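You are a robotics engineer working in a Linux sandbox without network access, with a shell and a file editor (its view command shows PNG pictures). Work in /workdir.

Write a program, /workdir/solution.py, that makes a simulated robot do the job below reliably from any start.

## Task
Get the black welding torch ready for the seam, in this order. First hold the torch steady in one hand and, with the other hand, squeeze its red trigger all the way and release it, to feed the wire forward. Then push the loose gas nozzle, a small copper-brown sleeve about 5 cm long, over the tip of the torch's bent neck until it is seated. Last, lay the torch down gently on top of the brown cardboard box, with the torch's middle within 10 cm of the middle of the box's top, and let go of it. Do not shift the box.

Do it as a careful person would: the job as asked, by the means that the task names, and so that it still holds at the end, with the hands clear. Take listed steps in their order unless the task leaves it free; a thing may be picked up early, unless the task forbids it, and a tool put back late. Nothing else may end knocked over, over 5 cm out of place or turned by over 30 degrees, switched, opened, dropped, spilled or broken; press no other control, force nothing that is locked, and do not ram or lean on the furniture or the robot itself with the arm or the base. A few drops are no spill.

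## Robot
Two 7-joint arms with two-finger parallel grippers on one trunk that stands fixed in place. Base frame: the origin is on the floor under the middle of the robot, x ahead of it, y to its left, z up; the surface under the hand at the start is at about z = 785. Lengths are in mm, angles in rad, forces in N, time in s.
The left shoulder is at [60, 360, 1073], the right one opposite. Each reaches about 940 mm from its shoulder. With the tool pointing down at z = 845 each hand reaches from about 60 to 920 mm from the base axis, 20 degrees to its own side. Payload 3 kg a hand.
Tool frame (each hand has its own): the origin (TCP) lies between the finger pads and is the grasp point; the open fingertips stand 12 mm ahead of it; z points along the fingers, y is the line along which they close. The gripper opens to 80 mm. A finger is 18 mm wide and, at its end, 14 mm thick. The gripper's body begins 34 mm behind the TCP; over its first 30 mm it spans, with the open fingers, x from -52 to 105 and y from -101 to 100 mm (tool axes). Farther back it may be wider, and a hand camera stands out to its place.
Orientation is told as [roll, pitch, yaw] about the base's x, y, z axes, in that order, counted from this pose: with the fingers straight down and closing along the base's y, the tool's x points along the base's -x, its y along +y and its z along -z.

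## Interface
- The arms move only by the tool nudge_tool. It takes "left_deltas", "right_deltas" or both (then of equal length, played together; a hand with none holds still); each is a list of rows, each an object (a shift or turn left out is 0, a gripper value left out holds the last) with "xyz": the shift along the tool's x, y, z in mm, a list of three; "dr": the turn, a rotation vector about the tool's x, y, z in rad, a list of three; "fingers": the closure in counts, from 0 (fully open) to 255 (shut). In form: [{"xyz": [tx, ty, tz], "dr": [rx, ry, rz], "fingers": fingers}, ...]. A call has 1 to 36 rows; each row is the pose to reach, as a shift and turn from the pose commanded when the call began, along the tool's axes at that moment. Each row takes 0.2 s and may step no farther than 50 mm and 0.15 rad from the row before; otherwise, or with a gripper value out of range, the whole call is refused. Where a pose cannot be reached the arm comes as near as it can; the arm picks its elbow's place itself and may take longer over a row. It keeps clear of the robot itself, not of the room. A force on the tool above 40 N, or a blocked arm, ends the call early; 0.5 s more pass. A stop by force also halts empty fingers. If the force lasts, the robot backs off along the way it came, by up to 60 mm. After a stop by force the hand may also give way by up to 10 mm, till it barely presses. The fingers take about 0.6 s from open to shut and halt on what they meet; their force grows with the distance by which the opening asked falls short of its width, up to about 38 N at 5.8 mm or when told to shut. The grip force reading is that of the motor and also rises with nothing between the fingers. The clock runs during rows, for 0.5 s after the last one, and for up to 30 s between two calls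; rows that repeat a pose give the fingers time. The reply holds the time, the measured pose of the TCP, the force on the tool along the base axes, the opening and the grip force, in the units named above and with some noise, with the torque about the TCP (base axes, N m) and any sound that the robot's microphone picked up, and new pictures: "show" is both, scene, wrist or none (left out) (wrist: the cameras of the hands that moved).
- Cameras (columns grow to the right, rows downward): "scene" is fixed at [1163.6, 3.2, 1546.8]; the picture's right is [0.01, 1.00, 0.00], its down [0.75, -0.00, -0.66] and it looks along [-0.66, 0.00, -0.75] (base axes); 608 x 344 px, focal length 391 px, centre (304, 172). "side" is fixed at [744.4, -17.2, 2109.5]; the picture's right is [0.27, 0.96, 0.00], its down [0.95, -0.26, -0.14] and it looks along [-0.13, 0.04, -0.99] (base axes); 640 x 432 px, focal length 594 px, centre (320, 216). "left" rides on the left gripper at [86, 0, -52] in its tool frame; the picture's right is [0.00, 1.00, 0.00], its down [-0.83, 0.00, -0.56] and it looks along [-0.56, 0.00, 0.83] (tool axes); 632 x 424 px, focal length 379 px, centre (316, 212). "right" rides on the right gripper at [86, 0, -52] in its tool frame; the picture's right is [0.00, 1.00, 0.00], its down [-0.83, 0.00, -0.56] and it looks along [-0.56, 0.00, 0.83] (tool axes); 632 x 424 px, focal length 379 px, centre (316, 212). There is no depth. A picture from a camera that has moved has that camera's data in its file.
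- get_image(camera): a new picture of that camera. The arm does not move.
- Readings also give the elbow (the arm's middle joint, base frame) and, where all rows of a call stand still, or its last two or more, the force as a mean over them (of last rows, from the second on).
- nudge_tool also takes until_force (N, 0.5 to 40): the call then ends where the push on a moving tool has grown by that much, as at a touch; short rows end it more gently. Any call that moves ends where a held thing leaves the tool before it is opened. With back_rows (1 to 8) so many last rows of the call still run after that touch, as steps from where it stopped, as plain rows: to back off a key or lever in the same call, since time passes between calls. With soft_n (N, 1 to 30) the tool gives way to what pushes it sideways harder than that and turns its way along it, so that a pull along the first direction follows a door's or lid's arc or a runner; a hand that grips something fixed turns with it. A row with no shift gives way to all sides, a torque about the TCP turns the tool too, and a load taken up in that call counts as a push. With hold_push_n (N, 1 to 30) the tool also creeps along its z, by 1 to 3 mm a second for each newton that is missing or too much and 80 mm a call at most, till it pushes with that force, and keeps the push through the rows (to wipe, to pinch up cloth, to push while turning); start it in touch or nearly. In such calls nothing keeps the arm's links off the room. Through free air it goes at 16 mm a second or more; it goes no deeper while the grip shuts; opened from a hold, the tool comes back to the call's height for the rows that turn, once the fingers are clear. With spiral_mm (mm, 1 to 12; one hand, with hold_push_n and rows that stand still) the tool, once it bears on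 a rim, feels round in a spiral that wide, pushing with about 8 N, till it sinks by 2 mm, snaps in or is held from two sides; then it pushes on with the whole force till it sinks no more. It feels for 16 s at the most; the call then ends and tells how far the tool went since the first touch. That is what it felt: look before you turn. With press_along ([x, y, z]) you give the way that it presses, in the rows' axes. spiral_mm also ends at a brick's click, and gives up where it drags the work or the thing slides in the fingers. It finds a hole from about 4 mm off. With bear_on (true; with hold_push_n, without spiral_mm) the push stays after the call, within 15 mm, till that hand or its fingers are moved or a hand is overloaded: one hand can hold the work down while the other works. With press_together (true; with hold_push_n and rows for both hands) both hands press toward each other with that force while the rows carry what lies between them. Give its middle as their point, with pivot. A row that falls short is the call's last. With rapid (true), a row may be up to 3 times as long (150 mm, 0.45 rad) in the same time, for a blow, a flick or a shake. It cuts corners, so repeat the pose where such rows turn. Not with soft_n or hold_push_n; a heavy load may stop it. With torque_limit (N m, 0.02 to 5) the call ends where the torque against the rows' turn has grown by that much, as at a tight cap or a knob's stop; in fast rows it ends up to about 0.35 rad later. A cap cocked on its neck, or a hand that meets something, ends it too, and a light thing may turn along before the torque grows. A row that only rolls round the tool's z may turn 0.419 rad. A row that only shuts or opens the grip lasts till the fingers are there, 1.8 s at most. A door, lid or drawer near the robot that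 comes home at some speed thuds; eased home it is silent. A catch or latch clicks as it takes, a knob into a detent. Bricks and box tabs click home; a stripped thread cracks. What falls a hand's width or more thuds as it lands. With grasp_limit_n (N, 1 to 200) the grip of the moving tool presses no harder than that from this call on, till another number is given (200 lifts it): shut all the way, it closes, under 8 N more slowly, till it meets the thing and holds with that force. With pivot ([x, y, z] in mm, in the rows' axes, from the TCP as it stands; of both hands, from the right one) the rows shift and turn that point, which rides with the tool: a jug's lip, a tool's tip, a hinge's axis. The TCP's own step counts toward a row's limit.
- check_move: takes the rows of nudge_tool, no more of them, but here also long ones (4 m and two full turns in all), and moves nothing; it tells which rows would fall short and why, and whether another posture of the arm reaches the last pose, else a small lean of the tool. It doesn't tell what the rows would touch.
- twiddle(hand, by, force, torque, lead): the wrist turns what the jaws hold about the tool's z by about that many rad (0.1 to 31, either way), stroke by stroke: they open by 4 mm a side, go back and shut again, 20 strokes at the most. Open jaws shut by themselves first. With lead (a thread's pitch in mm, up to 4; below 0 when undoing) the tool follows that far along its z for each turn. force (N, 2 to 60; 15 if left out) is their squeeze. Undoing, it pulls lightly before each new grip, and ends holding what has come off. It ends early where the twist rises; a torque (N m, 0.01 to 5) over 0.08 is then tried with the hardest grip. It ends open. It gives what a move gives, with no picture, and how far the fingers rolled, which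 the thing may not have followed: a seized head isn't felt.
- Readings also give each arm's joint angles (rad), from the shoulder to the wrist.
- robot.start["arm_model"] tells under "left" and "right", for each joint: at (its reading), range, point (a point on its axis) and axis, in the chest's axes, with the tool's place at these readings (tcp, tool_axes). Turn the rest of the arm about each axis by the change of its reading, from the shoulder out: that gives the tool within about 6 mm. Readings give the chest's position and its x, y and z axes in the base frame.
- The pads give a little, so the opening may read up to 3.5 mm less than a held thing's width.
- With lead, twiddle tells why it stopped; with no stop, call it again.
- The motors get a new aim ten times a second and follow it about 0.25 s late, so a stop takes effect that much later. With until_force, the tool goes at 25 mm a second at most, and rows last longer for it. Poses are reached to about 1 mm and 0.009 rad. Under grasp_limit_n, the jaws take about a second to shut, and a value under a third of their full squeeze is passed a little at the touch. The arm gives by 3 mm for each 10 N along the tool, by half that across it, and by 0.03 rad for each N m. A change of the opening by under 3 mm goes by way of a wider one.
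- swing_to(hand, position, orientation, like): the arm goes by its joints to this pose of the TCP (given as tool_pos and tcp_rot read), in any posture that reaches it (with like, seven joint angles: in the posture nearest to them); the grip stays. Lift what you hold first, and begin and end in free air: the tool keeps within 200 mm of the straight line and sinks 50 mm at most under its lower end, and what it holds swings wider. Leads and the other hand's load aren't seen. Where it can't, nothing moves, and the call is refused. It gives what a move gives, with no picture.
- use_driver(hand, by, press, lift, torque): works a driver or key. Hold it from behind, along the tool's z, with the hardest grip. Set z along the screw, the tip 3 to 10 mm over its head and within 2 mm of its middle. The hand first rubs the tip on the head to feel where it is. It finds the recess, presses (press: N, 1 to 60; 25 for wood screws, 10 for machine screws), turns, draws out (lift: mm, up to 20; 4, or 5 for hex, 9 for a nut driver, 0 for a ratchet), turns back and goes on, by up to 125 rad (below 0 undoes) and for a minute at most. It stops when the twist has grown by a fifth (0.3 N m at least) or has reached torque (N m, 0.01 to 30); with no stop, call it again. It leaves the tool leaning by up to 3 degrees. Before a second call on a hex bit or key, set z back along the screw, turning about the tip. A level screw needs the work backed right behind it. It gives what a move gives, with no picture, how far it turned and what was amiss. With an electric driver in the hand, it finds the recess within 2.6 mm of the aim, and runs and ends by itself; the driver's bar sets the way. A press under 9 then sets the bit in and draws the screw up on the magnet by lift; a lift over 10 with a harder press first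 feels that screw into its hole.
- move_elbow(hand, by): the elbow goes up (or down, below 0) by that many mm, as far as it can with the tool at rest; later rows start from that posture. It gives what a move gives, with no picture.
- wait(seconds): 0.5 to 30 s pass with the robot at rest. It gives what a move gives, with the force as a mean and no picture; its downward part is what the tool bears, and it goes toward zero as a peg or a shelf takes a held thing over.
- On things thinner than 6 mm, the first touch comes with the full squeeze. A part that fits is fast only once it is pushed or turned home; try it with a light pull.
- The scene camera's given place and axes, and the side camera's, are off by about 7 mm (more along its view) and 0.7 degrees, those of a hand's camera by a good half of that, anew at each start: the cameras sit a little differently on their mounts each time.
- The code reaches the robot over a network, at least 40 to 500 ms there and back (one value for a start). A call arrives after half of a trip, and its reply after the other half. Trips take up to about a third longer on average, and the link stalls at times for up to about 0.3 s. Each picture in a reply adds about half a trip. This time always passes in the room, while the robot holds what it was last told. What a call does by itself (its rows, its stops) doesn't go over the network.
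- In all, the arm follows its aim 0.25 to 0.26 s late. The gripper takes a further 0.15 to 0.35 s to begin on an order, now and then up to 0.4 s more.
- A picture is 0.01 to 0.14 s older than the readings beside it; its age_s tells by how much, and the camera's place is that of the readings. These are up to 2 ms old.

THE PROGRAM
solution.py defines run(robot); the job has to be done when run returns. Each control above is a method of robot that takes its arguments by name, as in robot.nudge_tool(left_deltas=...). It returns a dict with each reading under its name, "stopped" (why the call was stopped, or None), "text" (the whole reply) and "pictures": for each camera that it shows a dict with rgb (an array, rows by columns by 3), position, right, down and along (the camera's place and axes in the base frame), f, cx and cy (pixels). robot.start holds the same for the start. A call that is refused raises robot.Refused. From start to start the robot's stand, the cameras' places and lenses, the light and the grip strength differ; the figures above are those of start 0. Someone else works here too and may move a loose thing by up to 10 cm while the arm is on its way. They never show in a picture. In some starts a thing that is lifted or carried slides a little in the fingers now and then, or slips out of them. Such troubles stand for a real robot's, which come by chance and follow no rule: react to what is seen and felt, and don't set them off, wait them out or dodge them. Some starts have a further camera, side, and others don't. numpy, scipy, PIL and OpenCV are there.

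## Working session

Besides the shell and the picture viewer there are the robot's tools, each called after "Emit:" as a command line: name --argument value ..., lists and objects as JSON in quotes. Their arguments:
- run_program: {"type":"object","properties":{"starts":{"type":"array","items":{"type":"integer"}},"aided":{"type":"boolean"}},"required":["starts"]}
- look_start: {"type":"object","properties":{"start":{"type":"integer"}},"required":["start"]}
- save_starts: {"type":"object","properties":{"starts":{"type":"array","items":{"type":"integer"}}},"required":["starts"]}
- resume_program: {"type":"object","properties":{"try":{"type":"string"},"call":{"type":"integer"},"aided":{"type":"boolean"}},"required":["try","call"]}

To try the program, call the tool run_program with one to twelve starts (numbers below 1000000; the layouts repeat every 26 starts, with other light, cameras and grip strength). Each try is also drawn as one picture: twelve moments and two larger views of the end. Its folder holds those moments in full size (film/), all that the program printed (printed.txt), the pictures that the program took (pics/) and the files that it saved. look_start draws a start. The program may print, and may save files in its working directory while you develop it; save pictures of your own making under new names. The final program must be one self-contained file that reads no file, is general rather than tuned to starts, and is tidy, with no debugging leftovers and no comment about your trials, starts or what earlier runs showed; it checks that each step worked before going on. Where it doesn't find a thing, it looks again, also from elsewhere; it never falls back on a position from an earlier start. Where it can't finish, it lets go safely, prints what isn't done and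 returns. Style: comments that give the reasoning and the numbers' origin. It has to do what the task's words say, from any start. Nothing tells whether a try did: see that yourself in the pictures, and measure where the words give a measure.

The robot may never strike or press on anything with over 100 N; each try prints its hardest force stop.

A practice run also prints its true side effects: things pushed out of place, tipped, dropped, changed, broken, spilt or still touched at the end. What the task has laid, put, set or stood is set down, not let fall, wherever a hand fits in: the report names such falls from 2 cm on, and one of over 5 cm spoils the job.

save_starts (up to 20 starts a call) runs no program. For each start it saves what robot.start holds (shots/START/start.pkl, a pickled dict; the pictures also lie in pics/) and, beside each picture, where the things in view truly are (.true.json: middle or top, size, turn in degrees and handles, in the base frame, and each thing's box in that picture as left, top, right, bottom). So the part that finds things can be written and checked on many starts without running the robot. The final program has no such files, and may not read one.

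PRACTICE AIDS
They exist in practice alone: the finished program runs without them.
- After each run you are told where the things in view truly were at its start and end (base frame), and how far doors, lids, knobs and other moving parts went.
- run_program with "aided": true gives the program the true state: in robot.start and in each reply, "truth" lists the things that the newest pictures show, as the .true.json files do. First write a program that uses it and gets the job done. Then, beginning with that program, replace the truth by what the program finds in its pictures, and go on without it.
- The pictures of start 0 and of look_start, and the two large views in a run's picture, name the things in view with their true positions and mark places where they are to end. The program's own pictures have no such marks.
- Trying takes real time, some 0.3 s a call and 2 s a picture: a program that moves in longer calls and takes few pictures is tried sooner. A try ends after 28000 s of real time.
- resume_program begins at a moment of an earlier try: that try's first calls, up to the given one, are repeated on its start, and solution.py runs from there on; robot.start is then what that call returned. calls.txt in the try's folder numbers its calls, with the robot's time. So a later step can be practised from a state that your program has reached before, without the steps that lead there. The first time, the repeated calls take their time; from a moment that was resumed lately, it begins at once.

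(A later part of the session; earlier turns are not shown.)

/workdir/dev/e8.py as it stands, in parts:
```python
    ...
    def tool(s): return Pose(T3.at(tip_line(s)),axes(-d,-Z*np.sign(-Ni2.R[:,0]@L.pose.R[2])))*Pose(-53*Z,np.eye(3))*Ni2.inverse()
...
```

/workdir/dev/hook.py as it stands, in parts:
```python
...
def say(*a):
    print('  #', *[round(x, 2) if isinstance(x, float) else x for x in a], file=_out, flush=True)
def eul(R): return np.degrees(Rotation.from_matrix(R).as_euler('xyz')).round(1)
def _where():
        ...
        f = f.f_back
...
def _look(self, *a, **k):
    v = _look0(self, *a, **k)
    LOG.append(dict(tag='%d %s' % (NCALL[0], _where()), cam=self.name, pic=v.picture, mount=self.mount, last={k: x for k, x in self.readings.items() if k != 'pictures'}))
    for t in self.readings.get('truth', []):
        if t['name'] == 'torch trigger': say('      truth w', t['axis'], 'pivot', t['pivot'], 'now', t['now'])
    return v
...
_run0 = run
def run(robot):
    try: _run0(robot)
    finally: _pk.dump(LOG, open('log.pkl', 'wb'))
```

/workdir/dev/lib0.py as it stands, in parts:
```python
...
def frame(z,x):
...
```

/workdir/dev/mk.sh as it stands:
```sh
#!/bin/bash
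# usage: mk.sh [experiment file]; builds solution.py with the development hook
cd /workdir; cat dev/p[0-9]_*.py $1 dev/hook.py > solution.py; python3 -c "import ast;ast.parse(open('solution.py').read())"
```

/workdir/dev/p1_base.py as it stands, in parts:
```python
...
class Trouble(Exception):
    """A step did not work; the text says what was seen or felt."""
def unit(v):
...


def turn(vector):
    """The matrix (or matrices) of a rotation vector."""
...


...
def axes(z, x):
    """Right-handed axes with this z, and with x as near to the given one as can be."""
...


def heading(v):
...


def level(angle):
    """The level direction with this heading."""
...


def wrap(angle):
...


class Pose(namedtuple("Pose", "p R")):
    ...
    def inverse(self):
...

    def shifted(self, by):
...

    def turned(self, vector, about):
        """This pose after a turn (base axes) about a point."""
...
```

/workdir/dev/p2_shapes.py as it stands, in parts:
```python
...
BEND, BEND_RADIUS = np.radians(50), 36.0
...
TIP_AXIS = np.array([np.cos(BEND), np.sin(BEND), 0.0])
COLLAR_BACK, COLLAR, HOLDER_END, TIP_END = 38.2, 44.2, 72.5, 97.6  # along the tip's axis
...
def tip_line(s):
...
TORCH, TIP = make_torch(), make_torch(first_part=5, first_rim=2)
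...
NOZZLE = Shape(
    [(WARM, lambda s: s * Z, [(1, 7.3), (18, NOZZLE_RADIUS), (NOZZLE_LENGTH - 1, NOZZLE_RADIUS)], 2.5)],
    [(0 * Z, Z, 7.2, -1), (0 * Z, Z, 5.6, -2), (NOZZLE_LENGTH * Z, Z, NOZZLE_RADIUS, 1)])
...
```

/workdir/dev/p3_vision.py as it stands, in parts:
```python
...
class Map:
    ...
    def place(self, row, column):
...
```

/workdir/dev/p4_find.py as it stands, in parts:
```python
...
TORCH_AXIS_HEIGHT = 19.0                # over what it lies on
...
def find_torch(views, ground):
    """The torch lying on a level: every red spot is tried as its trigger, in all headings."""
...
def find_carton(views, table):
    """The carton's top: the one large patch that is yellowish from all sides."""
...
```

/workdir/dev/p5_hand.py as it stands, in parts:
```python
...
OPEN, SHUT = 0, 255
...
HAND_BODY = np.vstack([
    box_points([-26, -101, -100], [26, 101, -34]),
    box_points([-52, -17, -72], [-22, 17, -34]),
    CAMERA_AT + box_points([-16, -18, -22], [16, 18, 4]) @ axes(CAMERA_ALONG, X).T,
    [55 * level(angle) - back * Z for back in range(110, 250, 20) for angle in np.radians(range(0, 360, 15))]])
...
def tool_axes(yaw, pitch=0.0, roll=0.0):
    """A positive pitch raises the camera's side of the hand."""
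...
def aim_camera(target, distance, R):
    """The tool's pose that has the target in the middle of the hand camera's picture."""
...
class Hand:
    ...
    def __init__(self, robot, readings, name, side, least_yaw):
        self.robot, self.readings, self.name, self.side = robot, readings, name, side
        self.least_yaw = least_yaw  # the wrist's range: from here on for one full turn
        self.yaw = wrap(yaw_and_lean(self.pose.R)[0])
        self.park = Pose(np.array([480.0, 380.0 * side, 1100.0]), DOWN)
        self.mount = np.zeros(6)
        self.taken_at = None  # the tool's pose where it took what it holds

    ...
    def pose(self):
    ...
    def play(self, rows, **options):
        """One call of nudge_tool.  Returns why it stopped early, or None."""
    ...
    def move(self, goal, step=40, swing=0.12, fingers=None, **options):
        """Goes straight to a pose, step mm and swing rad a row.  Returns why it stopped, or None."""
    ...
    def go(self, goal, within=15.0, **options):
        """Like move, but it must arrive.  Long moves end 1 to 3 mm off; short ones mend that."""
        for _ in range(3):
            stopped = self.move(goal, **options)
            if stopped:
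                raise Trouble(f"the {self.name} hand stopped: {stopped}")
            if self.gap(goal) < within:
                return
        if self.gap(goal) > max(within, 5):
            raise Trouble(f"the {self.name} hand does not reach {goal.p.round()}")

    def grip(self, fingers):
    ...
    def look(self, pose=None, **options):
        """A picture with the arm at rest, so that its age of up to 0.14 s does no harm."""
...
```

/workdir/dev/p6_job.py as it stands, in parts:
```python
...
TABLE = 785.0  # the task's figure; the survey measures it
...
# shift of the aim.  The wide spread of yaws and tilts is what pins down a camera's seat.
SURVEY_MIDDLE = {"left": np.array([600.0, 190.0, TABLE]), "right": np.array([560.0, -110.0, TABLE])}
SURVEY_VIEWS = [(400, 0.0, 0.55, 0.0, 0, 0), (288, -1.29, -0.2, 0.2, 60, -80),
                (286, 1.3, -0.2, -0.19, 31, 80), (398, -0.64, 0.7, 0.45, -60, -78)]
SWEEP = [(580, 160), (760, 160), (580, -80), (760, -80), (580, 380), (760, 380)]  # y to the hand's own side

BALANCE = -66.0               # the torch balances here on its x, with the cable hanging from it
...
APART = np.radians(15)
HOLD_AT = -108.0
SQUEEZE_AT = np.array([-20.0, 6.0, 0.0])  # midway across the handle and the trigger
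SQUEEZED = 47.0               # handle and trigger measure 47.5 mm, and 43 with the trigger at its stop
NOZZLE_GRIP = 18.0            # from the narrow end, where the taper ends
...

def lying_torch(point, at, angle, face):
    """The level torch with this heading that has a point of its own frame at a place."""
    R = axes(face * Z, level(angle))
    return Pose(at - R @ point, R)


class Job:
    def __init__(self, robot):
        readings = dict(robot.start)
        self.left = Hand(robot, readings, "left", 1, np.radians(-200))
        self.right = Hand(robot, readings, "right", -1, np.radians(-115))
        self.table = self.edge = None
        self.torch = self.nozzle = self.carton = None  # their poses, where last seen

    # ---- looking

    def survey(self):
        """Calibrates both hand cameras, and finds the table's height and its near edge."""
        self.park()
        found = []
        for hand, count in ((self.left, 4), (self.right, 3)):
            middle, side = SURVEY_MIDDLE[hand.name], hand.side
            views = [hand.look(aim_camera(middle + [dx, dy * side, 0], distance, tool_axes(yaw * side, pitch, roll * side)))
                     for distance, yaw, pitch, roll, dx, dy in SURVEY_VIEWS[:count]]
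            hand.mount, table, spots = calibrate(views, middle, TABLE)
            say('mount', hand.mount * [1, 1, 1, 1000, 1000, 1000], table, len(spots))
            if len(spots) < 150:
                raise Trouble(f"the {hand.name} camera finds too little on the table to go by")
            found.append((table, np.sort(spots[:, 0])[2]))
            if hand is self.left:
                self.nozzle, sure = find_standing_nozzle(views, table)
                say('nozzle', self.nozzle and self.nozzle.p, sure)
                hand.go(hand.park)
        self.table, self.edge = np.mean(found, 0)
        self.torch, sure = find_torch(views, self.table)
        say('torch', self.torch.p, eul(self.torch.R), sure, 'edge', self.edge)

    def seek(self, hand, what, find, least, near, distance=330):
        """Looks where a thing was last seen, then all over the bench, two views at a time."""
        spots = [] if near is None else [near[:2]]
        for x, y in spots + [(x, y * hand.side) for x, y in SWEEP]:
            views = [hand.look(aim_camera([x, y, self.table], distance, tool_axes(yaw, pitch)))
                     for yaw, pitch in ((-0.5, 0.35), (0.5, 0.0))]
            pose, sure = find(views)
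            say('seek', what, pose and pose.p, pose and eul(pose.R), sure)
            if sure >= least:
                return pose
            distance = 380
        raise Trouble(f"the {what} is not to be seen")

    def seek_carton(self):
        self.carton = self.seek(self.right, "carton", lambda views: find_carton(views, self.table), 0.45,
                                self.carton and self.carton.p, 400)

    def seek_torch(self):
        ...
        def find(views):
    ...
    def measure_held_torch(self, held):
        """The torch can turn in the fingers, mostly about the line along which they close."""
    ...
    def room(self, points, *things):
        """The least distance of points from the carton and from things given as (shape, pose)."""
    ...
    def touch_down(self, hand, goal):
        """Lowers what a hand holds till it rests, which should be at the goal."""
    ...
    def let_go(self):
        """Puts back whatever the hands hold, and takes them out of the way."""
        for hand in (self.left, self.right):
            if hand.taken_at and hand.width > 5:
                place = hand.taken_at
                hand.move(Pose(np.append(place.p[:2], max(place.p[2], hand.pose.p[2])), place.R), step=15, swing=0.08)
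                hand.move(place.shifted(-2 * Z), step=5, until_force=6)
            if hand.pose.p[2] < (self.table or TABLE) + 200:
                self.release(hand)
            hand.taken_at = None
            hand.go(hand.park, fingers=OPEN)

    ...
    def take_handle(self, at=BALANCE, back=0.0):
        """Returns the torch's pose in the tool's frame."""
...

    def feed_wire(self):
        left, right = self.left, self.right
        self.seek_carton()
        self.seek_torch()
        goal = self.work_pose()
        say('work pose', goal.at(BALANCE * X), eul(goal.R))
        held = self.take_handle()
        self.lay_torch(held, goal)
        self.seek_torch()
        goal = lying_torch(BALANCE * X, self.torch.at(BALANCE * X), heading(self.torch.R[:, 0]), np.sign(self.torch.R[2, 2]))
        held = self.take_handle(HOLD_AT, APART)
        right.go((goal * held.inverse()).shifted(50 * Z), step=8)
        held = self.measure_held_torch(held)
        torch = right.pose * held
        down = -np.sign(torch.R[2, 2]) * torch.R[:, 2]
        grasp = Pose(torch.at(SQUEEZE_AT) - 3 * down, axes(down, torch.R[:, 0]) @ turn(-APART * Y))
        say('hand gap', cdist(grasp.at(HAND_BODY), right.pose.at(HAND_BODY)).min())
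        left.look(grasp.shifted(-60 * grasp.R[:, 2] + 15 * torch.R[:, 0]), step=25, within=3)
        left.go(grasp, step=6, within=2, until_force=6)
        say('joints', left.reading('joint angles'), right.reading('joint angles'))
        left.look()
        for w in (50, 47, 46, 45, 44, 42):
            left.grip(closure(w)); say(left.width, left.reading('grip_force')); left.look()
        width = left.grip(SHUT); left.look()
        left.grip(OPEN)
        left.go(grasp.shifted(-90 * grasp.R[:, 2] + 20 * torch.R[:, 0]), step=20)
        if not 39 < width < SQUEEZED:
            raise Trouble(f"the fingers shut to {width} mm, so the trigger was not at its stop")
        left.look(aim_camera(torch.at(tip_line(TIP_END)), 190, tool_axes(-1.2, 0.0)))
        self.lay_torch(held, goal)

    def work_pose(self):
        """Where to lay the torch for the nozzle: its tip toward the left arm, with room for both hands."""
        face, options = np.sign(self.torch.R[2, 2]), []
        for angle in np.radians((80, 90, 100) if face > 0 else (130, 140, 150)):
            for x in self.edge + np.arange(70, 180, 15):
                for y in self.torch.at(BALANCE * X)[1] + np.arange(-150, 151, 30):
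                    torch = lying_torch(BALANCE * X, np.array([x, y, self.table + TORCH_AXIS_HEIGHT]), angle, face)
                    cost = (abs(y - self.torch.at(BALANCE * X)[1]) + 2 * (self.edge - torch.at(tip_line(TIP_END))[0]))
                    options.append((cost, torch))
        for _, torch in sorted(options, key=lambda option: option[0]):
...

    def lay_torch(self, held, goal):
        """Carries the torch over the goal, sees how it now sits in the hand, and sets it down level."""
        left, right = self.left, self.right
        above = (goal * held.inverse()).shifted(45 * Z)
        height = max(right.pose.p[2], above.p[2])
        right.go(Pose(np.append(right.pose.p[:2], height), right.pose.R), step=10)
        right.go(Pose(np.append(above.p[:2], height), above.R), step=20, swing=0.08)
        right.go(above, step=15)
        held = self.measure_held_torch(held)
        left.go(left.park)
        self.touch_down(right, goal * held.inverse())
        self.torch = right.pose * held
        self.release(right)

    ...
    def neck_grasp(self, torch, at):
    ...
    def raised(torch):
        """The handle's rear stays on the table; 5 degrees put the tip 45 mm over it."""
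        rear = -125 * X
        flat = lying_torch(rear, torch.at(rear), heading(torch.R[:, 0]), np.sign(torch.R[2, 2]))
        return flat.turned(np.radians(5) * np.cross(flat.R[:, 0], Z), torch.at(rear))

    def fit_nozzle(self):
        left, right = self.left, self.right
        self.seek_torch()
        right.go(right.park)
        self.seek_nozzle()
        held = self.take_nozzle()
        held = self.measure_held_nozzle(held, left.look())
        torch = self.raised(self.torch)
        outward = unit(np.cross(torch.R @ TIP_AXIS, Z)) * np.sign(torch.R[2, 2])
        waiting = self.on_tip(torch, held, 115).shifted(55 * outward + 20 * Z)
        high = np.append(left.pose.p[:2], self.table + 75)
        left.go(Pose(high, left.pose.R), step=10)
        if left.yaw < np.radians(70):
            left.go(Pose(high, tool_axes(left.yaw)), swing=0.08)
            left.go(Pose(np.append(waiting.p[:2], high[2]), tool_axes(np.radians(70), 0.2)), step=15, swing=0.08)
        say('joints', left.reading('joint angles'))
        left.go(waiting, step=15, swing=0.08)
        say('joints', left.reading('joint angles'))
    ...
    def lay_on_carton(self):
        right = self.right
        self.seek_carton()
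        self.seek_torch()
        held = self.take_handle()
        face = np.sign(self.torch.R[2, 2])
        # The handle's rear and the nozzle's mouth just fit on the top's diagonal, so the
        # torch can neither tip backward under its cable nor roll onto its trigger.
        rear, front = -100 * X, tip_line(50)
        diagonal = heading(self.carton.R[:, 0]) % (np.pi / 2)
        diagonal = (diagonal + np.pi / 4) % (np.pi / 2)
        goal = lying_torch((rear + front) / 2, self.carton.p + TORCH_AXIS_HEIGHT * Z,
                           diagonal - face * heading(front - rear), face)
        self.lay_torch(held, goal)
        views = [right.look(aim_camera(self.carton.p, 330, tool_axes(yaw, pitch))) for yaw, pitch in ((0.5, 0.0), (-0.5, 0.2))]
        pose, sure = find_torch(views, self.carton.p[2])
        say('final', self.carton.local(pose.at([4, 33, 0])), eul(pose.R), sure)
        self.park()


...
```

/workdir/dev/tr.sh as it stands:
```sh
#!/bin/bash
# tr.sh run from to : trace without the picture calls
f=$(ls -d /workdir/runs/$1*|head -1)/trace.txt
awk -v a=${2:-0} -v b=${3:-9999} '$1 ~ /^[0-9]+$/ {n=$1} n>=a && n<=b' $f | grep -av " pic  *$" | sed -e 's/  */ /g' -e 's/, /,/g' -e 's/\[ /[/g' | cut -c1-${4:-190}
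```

View /workdir/dev/v.png

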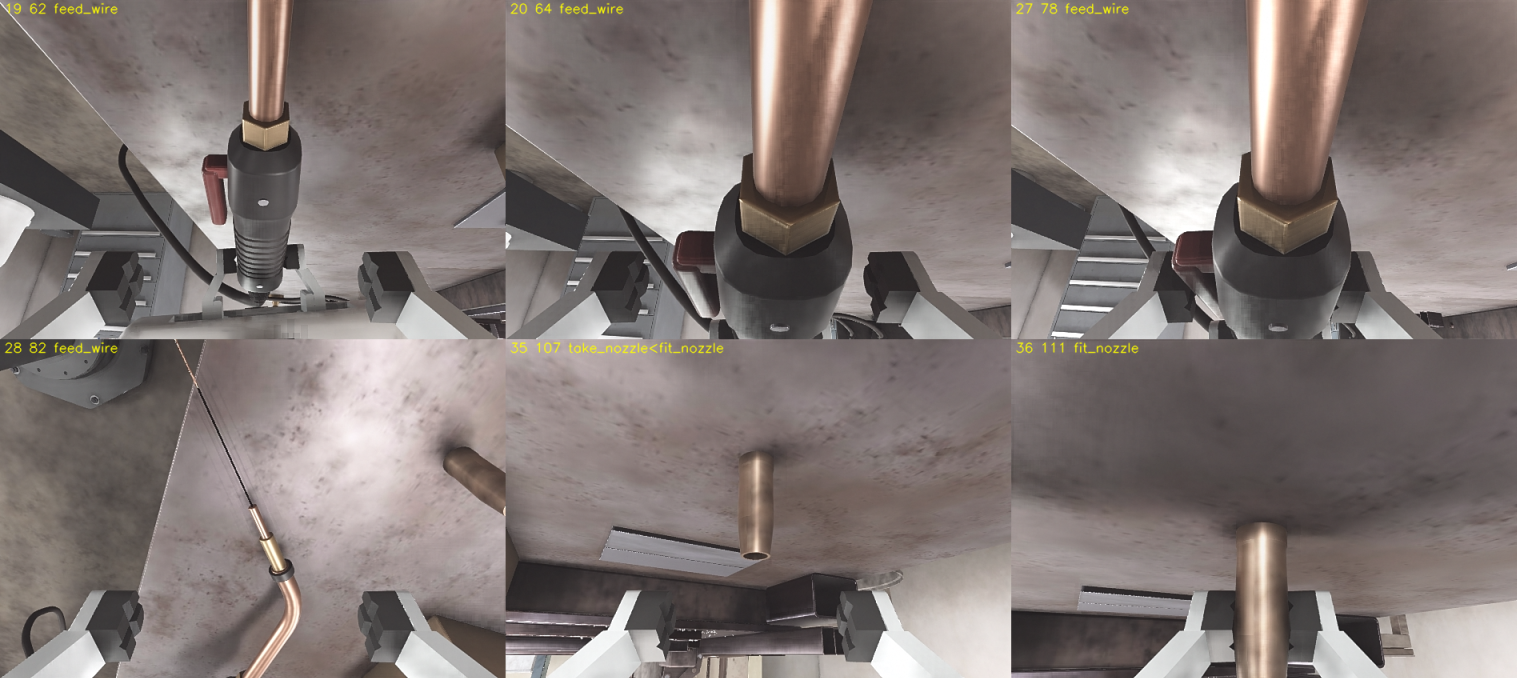

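```bash
cd /workdir; python3 - <<'EOF'
s=open('dev/p6_job.py').read()
s=s.replace("self.table, self.edge = np.mean(found, 0)","self.table, self.edge = found[0][0], min(edge for _, edge in found)")
s=s.replace("""        self.torch = self.nozzle = self.carton = None  # their poses, where last seen
""","""        self.torch = self.nozzle = self.carton = None  # their poses, where last seen
        self.wire_fed = self.nozzle_on = False
""")
a=s.index("    def feed_wire(self):"); b=s.index("    def lay_torch(")
s=s[:a]+'''    def feed_wire(self):
        left, right = self.left, self.right
        if self.wire_fed:
            return
        self.lay_out()
        goal = flat(self.torch, BALANCE * X)
        held = self.take_handle(HOLD_AT, APART)
        right.go((goal * held.inverse()).shifted(55 * Z), step=8)
        held = self.measure_held_torch(held)
        torch = right.pose * held
        R = axes(-face(torch) * torch.R[:, 2], torch.R[:, 0]) @ turn(-APART * Y)
        for at in range(-32, -16, 2):  # as far from the trigger's hinge as the other hand allows
            grasp = Pose(torch.at([at, 6, 3 * face(torch)]), R)  # midway across handle and trigger
            if cdist(grasp.at(HAND_BODY), right.pose.at(HAND_BODY)).min() > 7:
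                break
        else:
            raise Trouble("the right hand is too near the trigger")
        clear = grasp.shifted(-70 * R[:, 2] + 20 * torch.R[:, 0])
        left.go(clear, step=25, within=3)
        left.go(grasp, step=6, within=2, until_force=6)
        left.play([{"fingers": SHUT}])
        width, clicked = left.width, "click" in left.readings["text"]
        say('squeeze', at, width, clicked)
        left.grip(OPEN)
        left.go(clear, step=20)
        if not (clicked and 39 < width < SQUEEZED):
            raise Trouble(f"the fingers shut to {width} mm, and the trigger was not at its stop")
        self.wire_fed = True
        self.lay_torch(held, goal)

    def workable(self, torch, room):
        """Whether the right hand has this much room at each of its grasps, and the tip is well on the table."""
        hands = np.vstack([self.neck_grasp(torch, at).at(HAND_BODY) for at in (HOLD_AT - 20, BALANCE, 85)])
        ends = torch.at([-180 * X, tip_line(TIP_END)])
        return (self.room(hands) > room and ends[:, 0].min() > self.edge + 20 + room
                and abs(wrap(heading(torch.R @ TIP_AXIS) - TIP_HEADING)) < 0.6 and abs(torch.R[2, 2]) > 0.9
                and abs(torch.p[2] - self.table - TORCH_AXIS_HEIGHT) < 8)

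    def lay_out(self):
        """Sees to it that the torch lies with its tip toward the left arm and room for both hands."""
        self.seek_carton()
        self.seek_torch()
        if self.workable(self.torch, 3):
            return
        up, was, options = face(self.torch), self.torch.at(BALANCE * X), []
        for angle in TIP_HEADING - up * BEND + np.radians([0, 10, 20] if up > 0 else [0, -15, -30]):
            for x in self.edge + np.arange(50, 200, 5):
                for y in was[1] + np.arange(-160, 161, 20):
                    torch = lying_torch(BALANCE * X, np.array([x, y, self.table + TORCH_AXIS_HEIGHT]), angle, up)
                    # The farther the tip is from the table's edge, the safer a nozzle that slips.
                    options.append((abs(y - was[1]) - 2 * torch.at(tip_line(TIP_END))[0], torch))
        for _, goal in sorted(options, key=lambda option: option[0]):
            if self.room(goal.at(TORCH.centre), (NOZZLE, self.nozzle)) > 45 and self.workable(goal, 10):
                say('work pose', goal.at(BALANCE * X), eul(goal.R))
                self.lay_torch(self.take_handle(), goal)
                self.seek_torch()
                if not self.workable(self.torch, 1):
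                    raise Trouble("the torch did not stay where it was laid")
                return
        raise Trouble("there is no room to lay the torch")

'''+s[b:]
s=s.replace("SQUEEZE_AT = np.array([-20.0, 6.0, 0.0])  # midway across the handle and the trigger\n","")
s=s.replace("SQUEEZED = 47.0               # handle and trigger measure 47.5 mm, and 43 with the trigger at its stop","SQUEEZED = 46.8               # handle and trigger measure 48.5 mm; 46 or less with the trigger at its stop\nTIP_HEADING = np.radians(122) # for the nozzle; more would bring the tip to the table's edge, less strain the cable")
s=s.replace('''def lying_torch(point, at, angle, face):
    """The level torch with this heading that has a point of its own frame at a place."""
    R = axes(face * Z, level(angle))
    return Pose(at - R @ point, R)
''','''def face(torch):
    """Which side of a lying torch is up: +1 if its neck bends to the left, else -1."""
    return np.sign(torch.R[2, 2])


def lying_torch(point, at, angle, up):
    """The level torch with this heading that has a point of its own frame at a place."""
    R = axes(up * Z, level(angle))
    return Pose(at - R @ point, R)


def flat(torch, point):
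    """The torch made level about a point of its own frame."""
    return lying_torch(point, torch.at(point), heading(torch.R[:, 0]), face(torch))
''')
s=s.replace('''        flat = lying_torch(rear, torch.at(rear), heading(torch.R[:, 0]), np.sign(torch.R[2, 2]))
        return flat.turned(np.radians(5) * np.cross(flat.R[:, 0], Z), torch.at(rear))''','''        return flat(torch, rear).turned(np.radians(5) * unit(np.cross(torch.R[:, 0], Z)), torch.at(rear))''')
s=s.replace("* np.sign(torch.R[2, 2])\n        waiting","* face(torch)\n        waiting")
s=s.replace("        face = np.sign(self.torch.R[2, 2])\n        # The handle's rear","        up = face(self.torch)\n        # The handle's rear").replace("diagonal - face * heading(front - rear), face)","diagonal - up * heading(front - rear), up)")
s=s.replace("""        left, right = self.left, self.right
        self.seek_torch()
        right.go(right.park)
""","""        left, right = self.left, self.right
        self.lay_out()
        right.go(right.park)
""")
s=s.replace("""        self.touch_down(right, goal * held.inverse())
        self.torch = right.pose * held
""","""        tool = goal * held.inverse()
        # If the nose has sunk in the fingers, the camera would touch first; the table then levels the torch.
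        excess = max(np.arcsin(-tool.R[2, 0]) - APART - 0.03, 0)
        self.touch_down(right, Pose(tool.p, tool.R @ turn(excess * Y)))
        self.torch = goal
""")
s=s.replace("""        above = (goal * held.inverse()).shifted(45 * Z)
        height = max(right.pose.p[2], above.p[2])
        right.go(Pose(np.append(right.pose.p[:2], height), right.pose.R), step=10)
        right.go(Pose(np.append(above.p[:2], height), above.R), step=20, swing=0.08)
        right.go(above, step=15)
""","""        above = (goal * held.inverse()).shifted(45 * Z)
        height = max(right.pose.p[2], above.p[2])
        right.go(Pose(np.append(right.pose.p[:2], height), right.pose.R), step=10)
        right.go(Pose(np.append(above.p[:2], height), above.R), step=20, swing=0.08)
""")
a=s.index("def run(robot):")
s=s[:a]+'''def run(robot):
    job = Job(robot)
    steps = [(job.survey, "finding the bench"), (job.feed_wire, "feeding the wire"),
             (job.fit_nozzle, "fitting the nozzle"), (job.lay_on_carton, "laying the torch on the box")]
    for done, (step, name) in enumerate(steps):
        for _ in range(3):
            try:
                step()
                break
            except (Trouble, robot.Refused) as trouble:
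                print(f"While {name}: {trouble}"[:130])
                say('TROUBLE', trouble)
                job.let_go()
        else:
            print("Not done:", ", ".join(name for _, name in steps[done:]))
            return
'''
open('dev/p6_job.py','w').write(s)
s=open('dev/p5_hand.py').read()
s=s.replace('''        for _ in range(3):
            stopped = self.move(goal, **options)
            if stopped:
                raise Trouble(f"the {self.name} hand stopped: {stopped}")
''','''        for _ in range(3):
            stopped = self.move(goal, **options)
            if stopped:
                raise Trouble(stopped)
''').replace("np.array([480.0, 380.0 * side, 1100.0])","np.array([540.0, 400.0 * side, 1050.0])")
open('dev/p5_hand.py','w').write(s)
s=open('dev/hook.py').read()
s=s.replace("if t['name'] == 'torch trigger': say(","if t['name'] == 'torch trigger' and 'measure' in _where(): say(")
open('dev/hook.py','w').write(s)
EOF
dev/mk.sh
```

```text
(no output)
```

Emit:
run_program --starts '[202,203]' --aided true

```text
start 202: the program ran to its end; ended at 248 s after 91 calls; force stops 0; side effects: none; picture: runs/019_start202/film.png
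truly, at the start (base frame, mm): welding torch middle [532.0, -74.0, 804.0], turned -90.0 degrees; torch trigger middle [552.0, -84.0, 803.0], turned to -0.0 degrees (shut 0.0, open 8.0); wire carton middle [790.0, -10.0, 820.0], turned -90.0 degrees; gas nozzle middle [600.0, 220.0, 811.0], turned -90.0 degrees; angle bracket middle [787.0, -200.0, 804.0], turned -90.0 degrees; fillet base plate middle [770.0, -200.0, 787.0], turned -90.0 degrees; butt joint plate middle [764.0, 240.0, 787.0], turned -90.0 degrees; butt joint plate middle [816.0, 240.0, 787.0], turned -90.0 degrees; near frame rail middle [946.0, -158.0, 869.0], turned -90.0 degrees; box section offcut middle [830.0, 442.0, 812.0], turned 0.0 degrees; square tube middle [964.0, 412.0, 865.0], turned 0.0 degrees; square tube middle [967.0, 433.0, 865.0], turned 0.0 degrees
truly, at the end (base frame, mm): welding torch middle [507.0, -190.0, 797.0], turned -146.0 degrees; torch trigger middle [510.0, -212.0, 799.0], turned to -0.0 degrees (shut 0.0, open 8.0); wire carton middle [790.0, -10.0, 820.0], turned -90.0 degrees; gas nozzle middle [600.0, 220.0, 811.0], turned -90.0 degrees; box section offcut middle [830.0, 442.0, 812.0], turned 0.0 degrees; butt joint plate middle [764.0, 240.0, 787.0], turned -90.0 degrees; angle bracket middle [787.0, -200.0, 804.0], turned -90.0 degrees; fillet base plate middle [770.0, -200.0, 787.0], turned -90.0 degrees; butt joint plate middle [816.0, 240.0, 787.0], turned -90.0 degrees
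truly, parts that move: torch trigger turns from 0 (shut) to 8 (open) degrees: -0 at the start, -0 to 8 on the way, -0 at the end
While fitting the nozzle: the right hand does not reach [ 711.    6. 1094.]
While fitting the nozzle: the right hand does not reach [ 711.    6. 1094.]
While fitting the nozzle: the right hand does not reach [ 711.    6. 1094.]
Not done: fitting the nozzle, laying the torch on the box

start 203: the program ran to its end; ended at 211 s after 94 calls; force stops 0; side effects: none; picture: runs/019_start203/film.png
truly, at the start (base frame, mm): welding torch middle [581.0, -124.0, 804.0], turned -90.0 degrees; torch trigger middle [602.0, -134.0, 803.0], turned to -0.0 degrees (shut 0.0, open 8.0); wire carton middle [840.0, -60.0, 820.0], turned -90.0 degrees; gas nozzle middle [650.0, 170.0, 811.0], turned -90.0 degrees; angle bracket middle [837.0, -250.0, 804.0], turned -90.0 degrees; fillet base plate middle [820.0, -250.0, 787.0], turned -90.0 degrees; butt joint plate middle [814.0, 190.0, 787.0], turned -90.0 degrees; butt joint plate middle [866.0, 190.0, 787.0], turned -90.0 degrees; box section offcut middle [880.0, 392.0, 812.0], turned 0.0 degrees
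truly, at the end (base frame, mm): welding torch middle [550.0, -82.0, 797.0], turned -142.0 degrees; torch trigger middle [554.0, -103.0, 799.0], turned to -0.0 degrees (shut 0.0, open 8.0); wire carton middle [840.0, -60.0, 820.0], turned -90.0 degrees; gas nozzle middle [650.0, 170.0, 811.0], turned -90.0 degrees; fillet base plate middle [820.0, -250.0, 787.0], turned -90.0 degrees; angle bracket middle [837.0, -250.0, 804.0], turned -90.0 degrees; box section offcut middle [880.0, 392.0, 812.0], turned 0.0 degrees; butt joint plate middle [814.0, 190.0, 787.0], turned -90.0 degrees
truly, parts that move: torch trigger turns from 0 (shut) to 8 (open) degrees: -0 at the start, -0 to 8 on the way, -0 at the end
While fitting the nozzle: the right hand does not reach [ 810.  -44. 1094.]
While fitting the nozzle: the right hand does not reach [ 810.  -44. 1094.]
While fitting the nozzle: the right hand does not reach [ 810.  -44. 1094.]
Not done: fitting the nozzle, laying the torch on the box
```

```bash
cd /workdir; grep -a "#" runs/019_start202/trace.txt | grep -av truth | cut -c1-120 | head -22; dev/tr.sh 019_start202 66 76 300; grep -a "#" runs/019_start203/trace.txt | grep -av truth | cut -c1-120 | head -18;
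```

```text
  # mount [ 0.39 -2.78  1.18 -7.83  5.73 -7.92] 784.36 1204
  # nozzle [599.98 219.86 837.06] 0.86
  # mount [-1.94 -1.9   0.97 -0.76 -4.69 -0.68] 784.9 271
  # torch [561.96 -58.28 804.25] [  3.4   0.5 130.5] 0.6 edge 440.0
  # seek carton [741.53 -10.26 853.86] [-0.1  0.   0.2] 0.54
  # seek torch [560.5  -57.71 803.43] [ -0.4  -0.1 130. ] 0.66
  # work pose [ 520.   -268.27  803.36] [ 0.  0. 72.]
  # handle grasp [ 602.93 -108.27  811.15] [-20.   -0.1 130. ] 2.54
  # check [-1.   -1.03 -0.03] [4.  0.3 0.7] 0.58
  # held [ 0.24  0.49 -1.01] [-14.2  -3.9   3.2] 0.6
  # touch 4.22
  # seek torch [ 540.33 -206.46  803.62] [-10.2   0.4  72. ] 0.76
  # handle grasp [ 507.03 -309.2   804.44] [  0.  -14.6  72. ] 195.25
  # check [0.09 0.16 0.36] [-0.4  0.   0. ] 0.68
  # held [0.86 0.81 0.22] [-0.4 12.6  3.2] 0.75
  # squeeze -32 43.0 True
  # held [-0.58  0.52 -0.02] [-0.5  0.7 -0.1] 0.68
  # touch 6.63
  # TROUBLE the right hand does not reach [ 711.    6. 1094.]
  # TROUBLE the right hand does not reach [ 711.    6. 1094.]
  # TROUBLE the right hand does not reach [ 711.    6. 1094.]
 66 187.6 l measure_held_torch<lay_torch n9 [451.6 -1. 1019.3] [0 -23 -58] F [0.0,-0.9,0.6] T [-0.01,0.01,0.02] w 80.0 0.0 
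 # truth w [-0.02,0.01,1.0] pivot [524.0,-196.0,857.0] now -0.0
 68 191.8 l measure_held_torch<lay_torch n8 [563.2 23.4 1020. ] [0 -23 -97] F [0.4,0.4,1.1] T [0.0,-0.01,-0.02] w 80.0 0.1 
 # truth w [-0.02,0.01,1.0] pivot [524.0,-196.0,857.0] now -0.0
 # held [-0.58 0.52 -0.02] [-0.5 0.7 -0.1] 0.68
 70 198.5 l lay_torch<feed_wire n17 [542.2 400.3 1049.3] [0 0 0] F [0.2,-0.5,1.2] T [-0.03,0.01,0.0] w 80.0 0.0 
 71 201.6 r touch_down<lay_torch n7 [509.1 -310.8 814.8] [12 -18 68] F [1.0,-0.3,-4.8] T [0.14,-0.31,0.21] w 37.3 24.6 
 72 203.0 r touch_down<lay_torch n2 [508.1 -309.9 815.2] [12 -17 68] F [0.0,-1.1,-4.5] T [0.11,-0.28,0.32] w 37.3 25.3 
 73 205.2 r touch_down<lay_torch n12 [508.6 -309.9 809.9] [12 -17 68] F [0.0,-0.4,-3.7] T [0.22,-0.26,0.36] w 37.5 24.8 stopped in row 6 (right hand): the force on the tool changed by as much as was asked; the commanded pose now lies on the row's line,as far along as the tool got 
 # touch 6.63
 74 206.9 r grip<release n2 [508.2 -309.5 809.5] [12 -16 68] F [-0.9,-0.8,0.4] T [0.03,0.0,-0.07] w 53.5 0.1 
 75 209.1 r release<lay_torch n6 [509.9 -319.5 837.6] [12 -16 68] F [1.2,-0.6,0.9] T [-0.03,0.01,0.04] w 53.5 0.0 
 76 211.1 r release<lay_torch n5 [512.1 -320.1 917.5] [12 -16 68] F [0.2,0.3,0.1] T [0.02,-0.01,-0.02] w 53.5 0.1 
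  # mount [ 3.18  3.71 -3.84  8.92  0.86 -3.89] 784.7 1277
  # nozzle [649.87 169.61 837.52] 0.92
  # mount [-3.44 -3.37 -0.19  0.29 -2.85  4.64] 785.01 268
  # torch [ 610.52 -106.82  804.42] [  1.5   0.5 130.4] 0.6 edge 480.01
  # seek carton [779.57 -60.6  853.8 ] [-0.2 -0.   0.3] 0.42
  # seek carton [840.76 -60.3  853.68] [-0.   0.1  0. ] 0.62
  # seek torch [ 610.13 -108.06  804.12] [ -0.4  -0.1 129.8] 0.67
  # work pose [ 575.01 -158.78  803.7 ] [ 0.  0. 72.]
  # handle grasp [ 652.36 -158.78  806.85] [-12.   -0.1 129.8] 7.35
  # check [-1.04 -1.62 -0.11] [2.7 0.2 0.9] 0.56
  # held [-0.22  0.74  0.6 ] [-10.3  -4.8   2.9] 0.62
  # touch 3.93
  # seek torch [589.47 -94.93 803.85] [-9.4  0.7 73.9] 0.77
  # handle grasp [ 559.46 -198.67  805.17] [ -0.  -14.3  73.9] 94.18
  # check [-0.73  0.19  0.2 ] [-0.8 -0.3  0.1] 0.72
  # held [ 1.51  0.46 -0.14] [ 0.5 13.5  3. ] 0.76
  # squeeze -32 42.9 True
  # held [-0.55  0.91 -2.13] [-2.9 -0.7 -0.2] 0.67
```

```bash
cd /workdir; python3 - <<'EOF'
s=open('dev/p6_job.py').read()
a=s.index("SURVEY_MIDDLE ="); b=s.index("SWEEP =")
s=s[:a]+'''SURVEY_MIDDLE = {"left": np.array([600.0, 190.0, TABLE]), "right": np.array([560.0, -110.0, TABLE])}
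SURVEY_VIEWS = [(400, 0.0, 0.55, 0.0, 0, 0), (288, -1.29, -0.2, 0.2, 60, -80), (286, 1.3, -0.2, -0.19, 31, 80)]
SURVEY_LAST = {"left": (398, -0.64, 0.7, 0.45, -60, -78), "right": (420, -0.15, -0.1, 0.0, 160, 0)}
'''+s[b:]
s=s.replace("""        for hand, count in ((self.left, 4), (self.right, 3)):""","""        for hand in (self.left, self.right):""").replace("in SURVEY_VIEWS[:count]]","in SURVEY_VIEWS + [SURVEY_LAST[hand.name]]]")
s=s.replace("""        self.torch, sure = find_torch(views, self.table)
""","""        self.carton, sure = find_carton(views, self.table)
        say('carton', self.carton.p, sure)
        self.torch, sure = find_torch(views, self.table)
""")
a=s.index("    def seek(self"); b=s.index("    def seek_carton")
s=s[:a]+'''    def two_views(self, hand, aim, distance):
        """From the shoulder's side, and the more slanted the farther off the aim is."""
        away = aim - [60, 360 * hand.side, 0]
        slant = np.clip((np.linalg.norm(away[:2]) - 650) / 600, 0, 0.45)
        views = []
        for aside, pitch in ((-0.5, 0.3), (0.5, 0.0)):
            R = tool_axes(heading(away) / 2 + aside * hand.side, pitch - slant)
            stopped = hand.move(aim_camera(aim, distance, R), fingers=OPEN)  # any pose near it will do
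            if stopped:
                raise Trouble(stopped)
            views.append(hand.look())
        return views

    def seek(self, hand, what, find, least, near, distance=330):
        """Looks where a thing was last seen, then all over the bench.

        A thing at the rim of a picture is easily misjudged, so it counts as found only
        where the camera was aimed at it.
        """
        aims = ([] if near is None else [near[:2]]) + [(x, y * hand.side) for x, y in SWEEP]
        for aim in aims:
            for _ in range(3):
                pose, sure = find(self.two_views(hand, np.append(aim, self.table), distance))
                say('seek', what, pose and pose.p, pose and eul(pose.R), sure)
                if sure < 0.85 * least:
                    break
                if np.linalg.norm(pose.p[:2] - aim) < 40:
                    if sure >= least:
                        return pose
                    break
                aim = pose.p[:2]
        raise Trouble(f"the {what} is not to be seen")

'''+s[b:]
s=s.replace("self.carton and self.carton.p, 400)","self.carton and self.carton.p, 420)")
open('dev/p6_job.py','w').write(s)
EOF
dev/mk.sh
```

```text
(no output)
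```

Emit:
run_program --starts '[202,203]' --aided true

```text
start 202: the program ran to its end; ended at 564 s after 212 calls; force stops 0; side effects: torch/cap tipped; picture: runs/020_start202/film.png
truly, at the start (base frame, mm): welding torch middle [532.0, -74.0, 804.0], turned -90.0 degrees; torch trigger middle [552.0, -84.0, 803.0], turned to -0.0 degrees (shut 0.0, open 8.0); wire carton middle [790.0, -10.0, 820.0], turned -90.0 degrees; gas nozzle middle [600.0, 220.0, 811.0], turned -90.0 degrees; angle bracket middle [787.0, -200.0, 804.0], turned -90.0 degrees; fillet base plate middle [770.0, -200.0, 787.0], turned -90.0 degrees; butt joint plate middle [764.0, 240.0, 787.0], turned -90.0 degrees; butt joint plate middle [816.0, 240.0, 787.0], turned -90.0 degrees; near frame rail middle [946.0, -158.0, 869.0], turned -90.0 degrees; box section offcut middle [830.0, 442.0, 812.0], turned 0.0 degrees; square tube middle [964.0, 412.0, 865.0], turned 0.0 degrees; square tube middle [967.0, 433.0, 865.0], turned 0.0 degrees
truly, at the end (base frame, mm): welding torch middle [507.0, -31.0, 797.0], turned -144.0 degrees; torch trigger middle [511.0, -53.0, 799.0], turned to -0.0 degrees (shut 0.0, open 8.0); wire carton middle [790.0, -10.0, 820.0], turned -90.0 degrees; gas nozzle middle [542.0, 190.0, 794.0], turned 19.0 degrees; box section offcut middle [830.0, 442.0, 812.0], turned 0.0 degrees; butt joint plate middle [764.0, 240.0, 787.0], turned -90.0 degrees; angle bracket middle [787.0, -200.0, 804.0], turned -90.0 degrees; fillet base plate middle [770.0, -200.0, 787.0], turned -90.0 degrees; butt joint plate middle [816.0, 240.0, 787.0], turned -90.0 degrees; torch cable middle [410.0, -629.0, 701.0]
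truly, parts that move: torch trigger turns from 0 (shut) to 8 (open) degrees: -0 at the start, -0 to 8 on the way, -0 at the end
While fitting the nozzle: stopped in row 18 (left hand): the held thing left the tool; the commanded pose is now the measured one
While fitting the nozzle: the nozzle is not to be seen
While fitting the nozzle: the nozzle is not to be seen
Not done: fitting the nozzle, laying the torch on the box

start 203: the program ran to its end; ended at 499 s after 229 calls; force stops 0; side effects: torch/cap tipped; picture: runs/020_start203/film.png
truly, at the start (base frame, mm): welding torch middle [581.0, -124.0, 804.0], turned -90.0 degrees; torch trigger middle [602.0, -134.0, 803.0], turned to -0.0 degrees (shut 0.0, open 8.0); wire carton middle [840.0, -60.0, 820.0], turned -90.0 degrees; gas nozzle middle [650.0, 170.0, 811.0], turned -90.0 degrees; angle bracket middle [837.0, -250.0, 804.0], turned -90.0 degrees; fillet base plate middle [820.0, -250.0, 787.0], turned -90.0 degrees; butt joint plate middle [814.0, 190.0, 787.0], turned -90.0 degrees; butt joint plate middle [866.0, 190.0, 787.0], turned -90.0 degrees; box section offcut middle [880.0, 392.0, 812.0], turned 0.0 degrees
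truly, at the end (base frame, mm): welding torch middle [556.0, -77.0, 797.0], turned -144.0 degrees; torch trigger middle [560.0, -99.0, 799.0], turned to -0.0 degrees (shut 0.0, open 8.0); wire carton middle [840.0, -60.0, 820.0], turned -90.0 degrees; gas nozzle middle [609.0, 126.0, 794.0], turned 156.0 degrees; fillet base plate middle [820.0, -250.0, 787.0], turned -90.0 degrees; angle bracket middle [837.0, -250.0, 804.0], turned -90.0 degrees; box section offcut middle [880.0, 392.0, 812.0], turned 0.0 degrees; butt joint plate middle [814.0, 190.0, 787.0], turned -90.0 degrees
truly, parts that move: torch trigger turns from 0 (shut) to 8 (open) degrees: -0 at the start, -0 to 8 on the way, -0 at the end; big clamp arm turns from 0 (shut) to 80 (open) degrees: 1.2 at the start, 1.2 to 1.2 on the way, 1.2 at the end; big clamp handle turns from 0 (shut) to 60 (open) degrees: -0 at the start, -0 to -0 on the way, -0 at the end
While fitting the nozzle: stopped in row 2 (left hand): the held thing left the tool; the commanded pose is now the measured one
While fitting the nozzle: the torch's tip is not to be seen
While fitting the nozzle: the nozzle is not to be seen
Not done: fitting the nozzle, laying the torch on the box
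```

```bash
cd /workdir; ls; ls dev runs; wc -l dev/p*.py; cat dev/mk.sh; cat dev/hook.py
```

```text
dev
pics
runs
shots
solution.py
start0
dev:
cal.py
col.py
dv.py
e1.py
e10.py
e2.py
e3.py
e4.py
e5.py
e6.py
e7.py
e8.py
e9.py
ex.py
hook.py
kin.py
lib0.py
m_left.png
m_right.png
m_scene.png
meas.py
mk.sh
mont.py
mounts.pkl
old_p6_rolled.txt
p1_base.py
p2_shapes.py
p3_vision.py
p4_find.py
p5_hand.py
p6_job.py
show.py
t.py
t2.py
t3.py
tr.sh
v.png

runs:
003_start0
004_start0
005_start0
006_start0
007_start0
008_start101
008_start102
008_start103
008_start104
008_start105
008_start106
008_start107
008_start108
009_start0
010_start0
011_start0
012_start0
013_start0
014_start0
015_start0
016_start0
017_start201
018_start201
019_start202
019_start203
020_start202
020_start203
   81 dev/p1_base.py
  125 dev/p2_shapes.py
  288 dev/p3_vision.py
  111 dev/p4_find.py
  154 dev/p5_hand.py
  467 dev/p6_job.py
 1226 total
#!/bin/bash
# usage: mk.sh [experiment file]; builds solution.py with the development hook
cd /workdir; cat dev/p[0-9]_*.py $1 dev/hook.py > solution.py; python3 -c "import ast;ast.parse(open('solution.py').read())"


# ======== development only ========
import pickle as _pk, sys as _sys, time as _time
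np.set_printoptions(precision=2, suppress=True, linewidth=170)
LOG = []
_out = open('trace.txt', 'w')
def say(*a):
    print('  #', *[round(x, 2) if isinstance(x, float) else x for x in a], file=_out, flush=True)
def eul(R): return np.degrees(Rotation.from_matrix(R).as_euler('xyz')).round(1)
def _where():
    f = _sys._getframe(2); names = []
    while f and f.f_code.co_name != 'run':
        if f.f_code.co_name not in ('move', 'go', 'play', '_play', '_look', 'look', '<listcomp>'): names.append(f.f_code.co_name)
        f = f.f_back
    return '<'.join(names[:2])
_play0, _look0 = Hand.play, Hand.look
NCALL = [0]
def _play(self, rows, **o):
    st = _play0(self, rows, **o); NCALL[0] += 1; r = self.readings
    print('%3d %5.1f %s %-22s n%-2d' % (NCALL[0], r['time_s'], self.name[0], _where(), len(rows)), self.pose.p.round(1), np.degrees(self.reading('tcp_rot')).round().astype(int), 'F', self.reading('force'), 'T', self.reading('ft_torque'), 'w', self.width, self.reading('grip_force'), 'pic' if 'show' in o else '', st or '',
        {k: x for k, x in r.items() if 'sound' in k and x} or '', [l for l in r['text'].split('\n') if 'sound' in l or 'heard' in l or 'spiral' in l or 'short' in l] or '', file=_out, flush=True)
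    return st
def _look(self, *a, **k):
    v = _look0(self, *a, **k)
    LOG.append(dict(tag='%d %s' % (NCALL[0], _where()), cam=self.name, pic=v.picture, mount=self.mount, last={k: x for k, x in self.readings.items() if k != 'pictures'}))
    for t in self.readings.get('truth', []):
        if t['name'] == 'torch trigger' and 'measure' in _where(): say('      truth w', t['axis'], 'pivot', t['pivot'], 'now', t['now'])
    return v
Hand.play, Hand.look = _play, _look
_run0 = run
def run(robot):
    try: _run0(robot)
    finally: _pk.dump(LOG, open('log.pkl', 'wb'))
```

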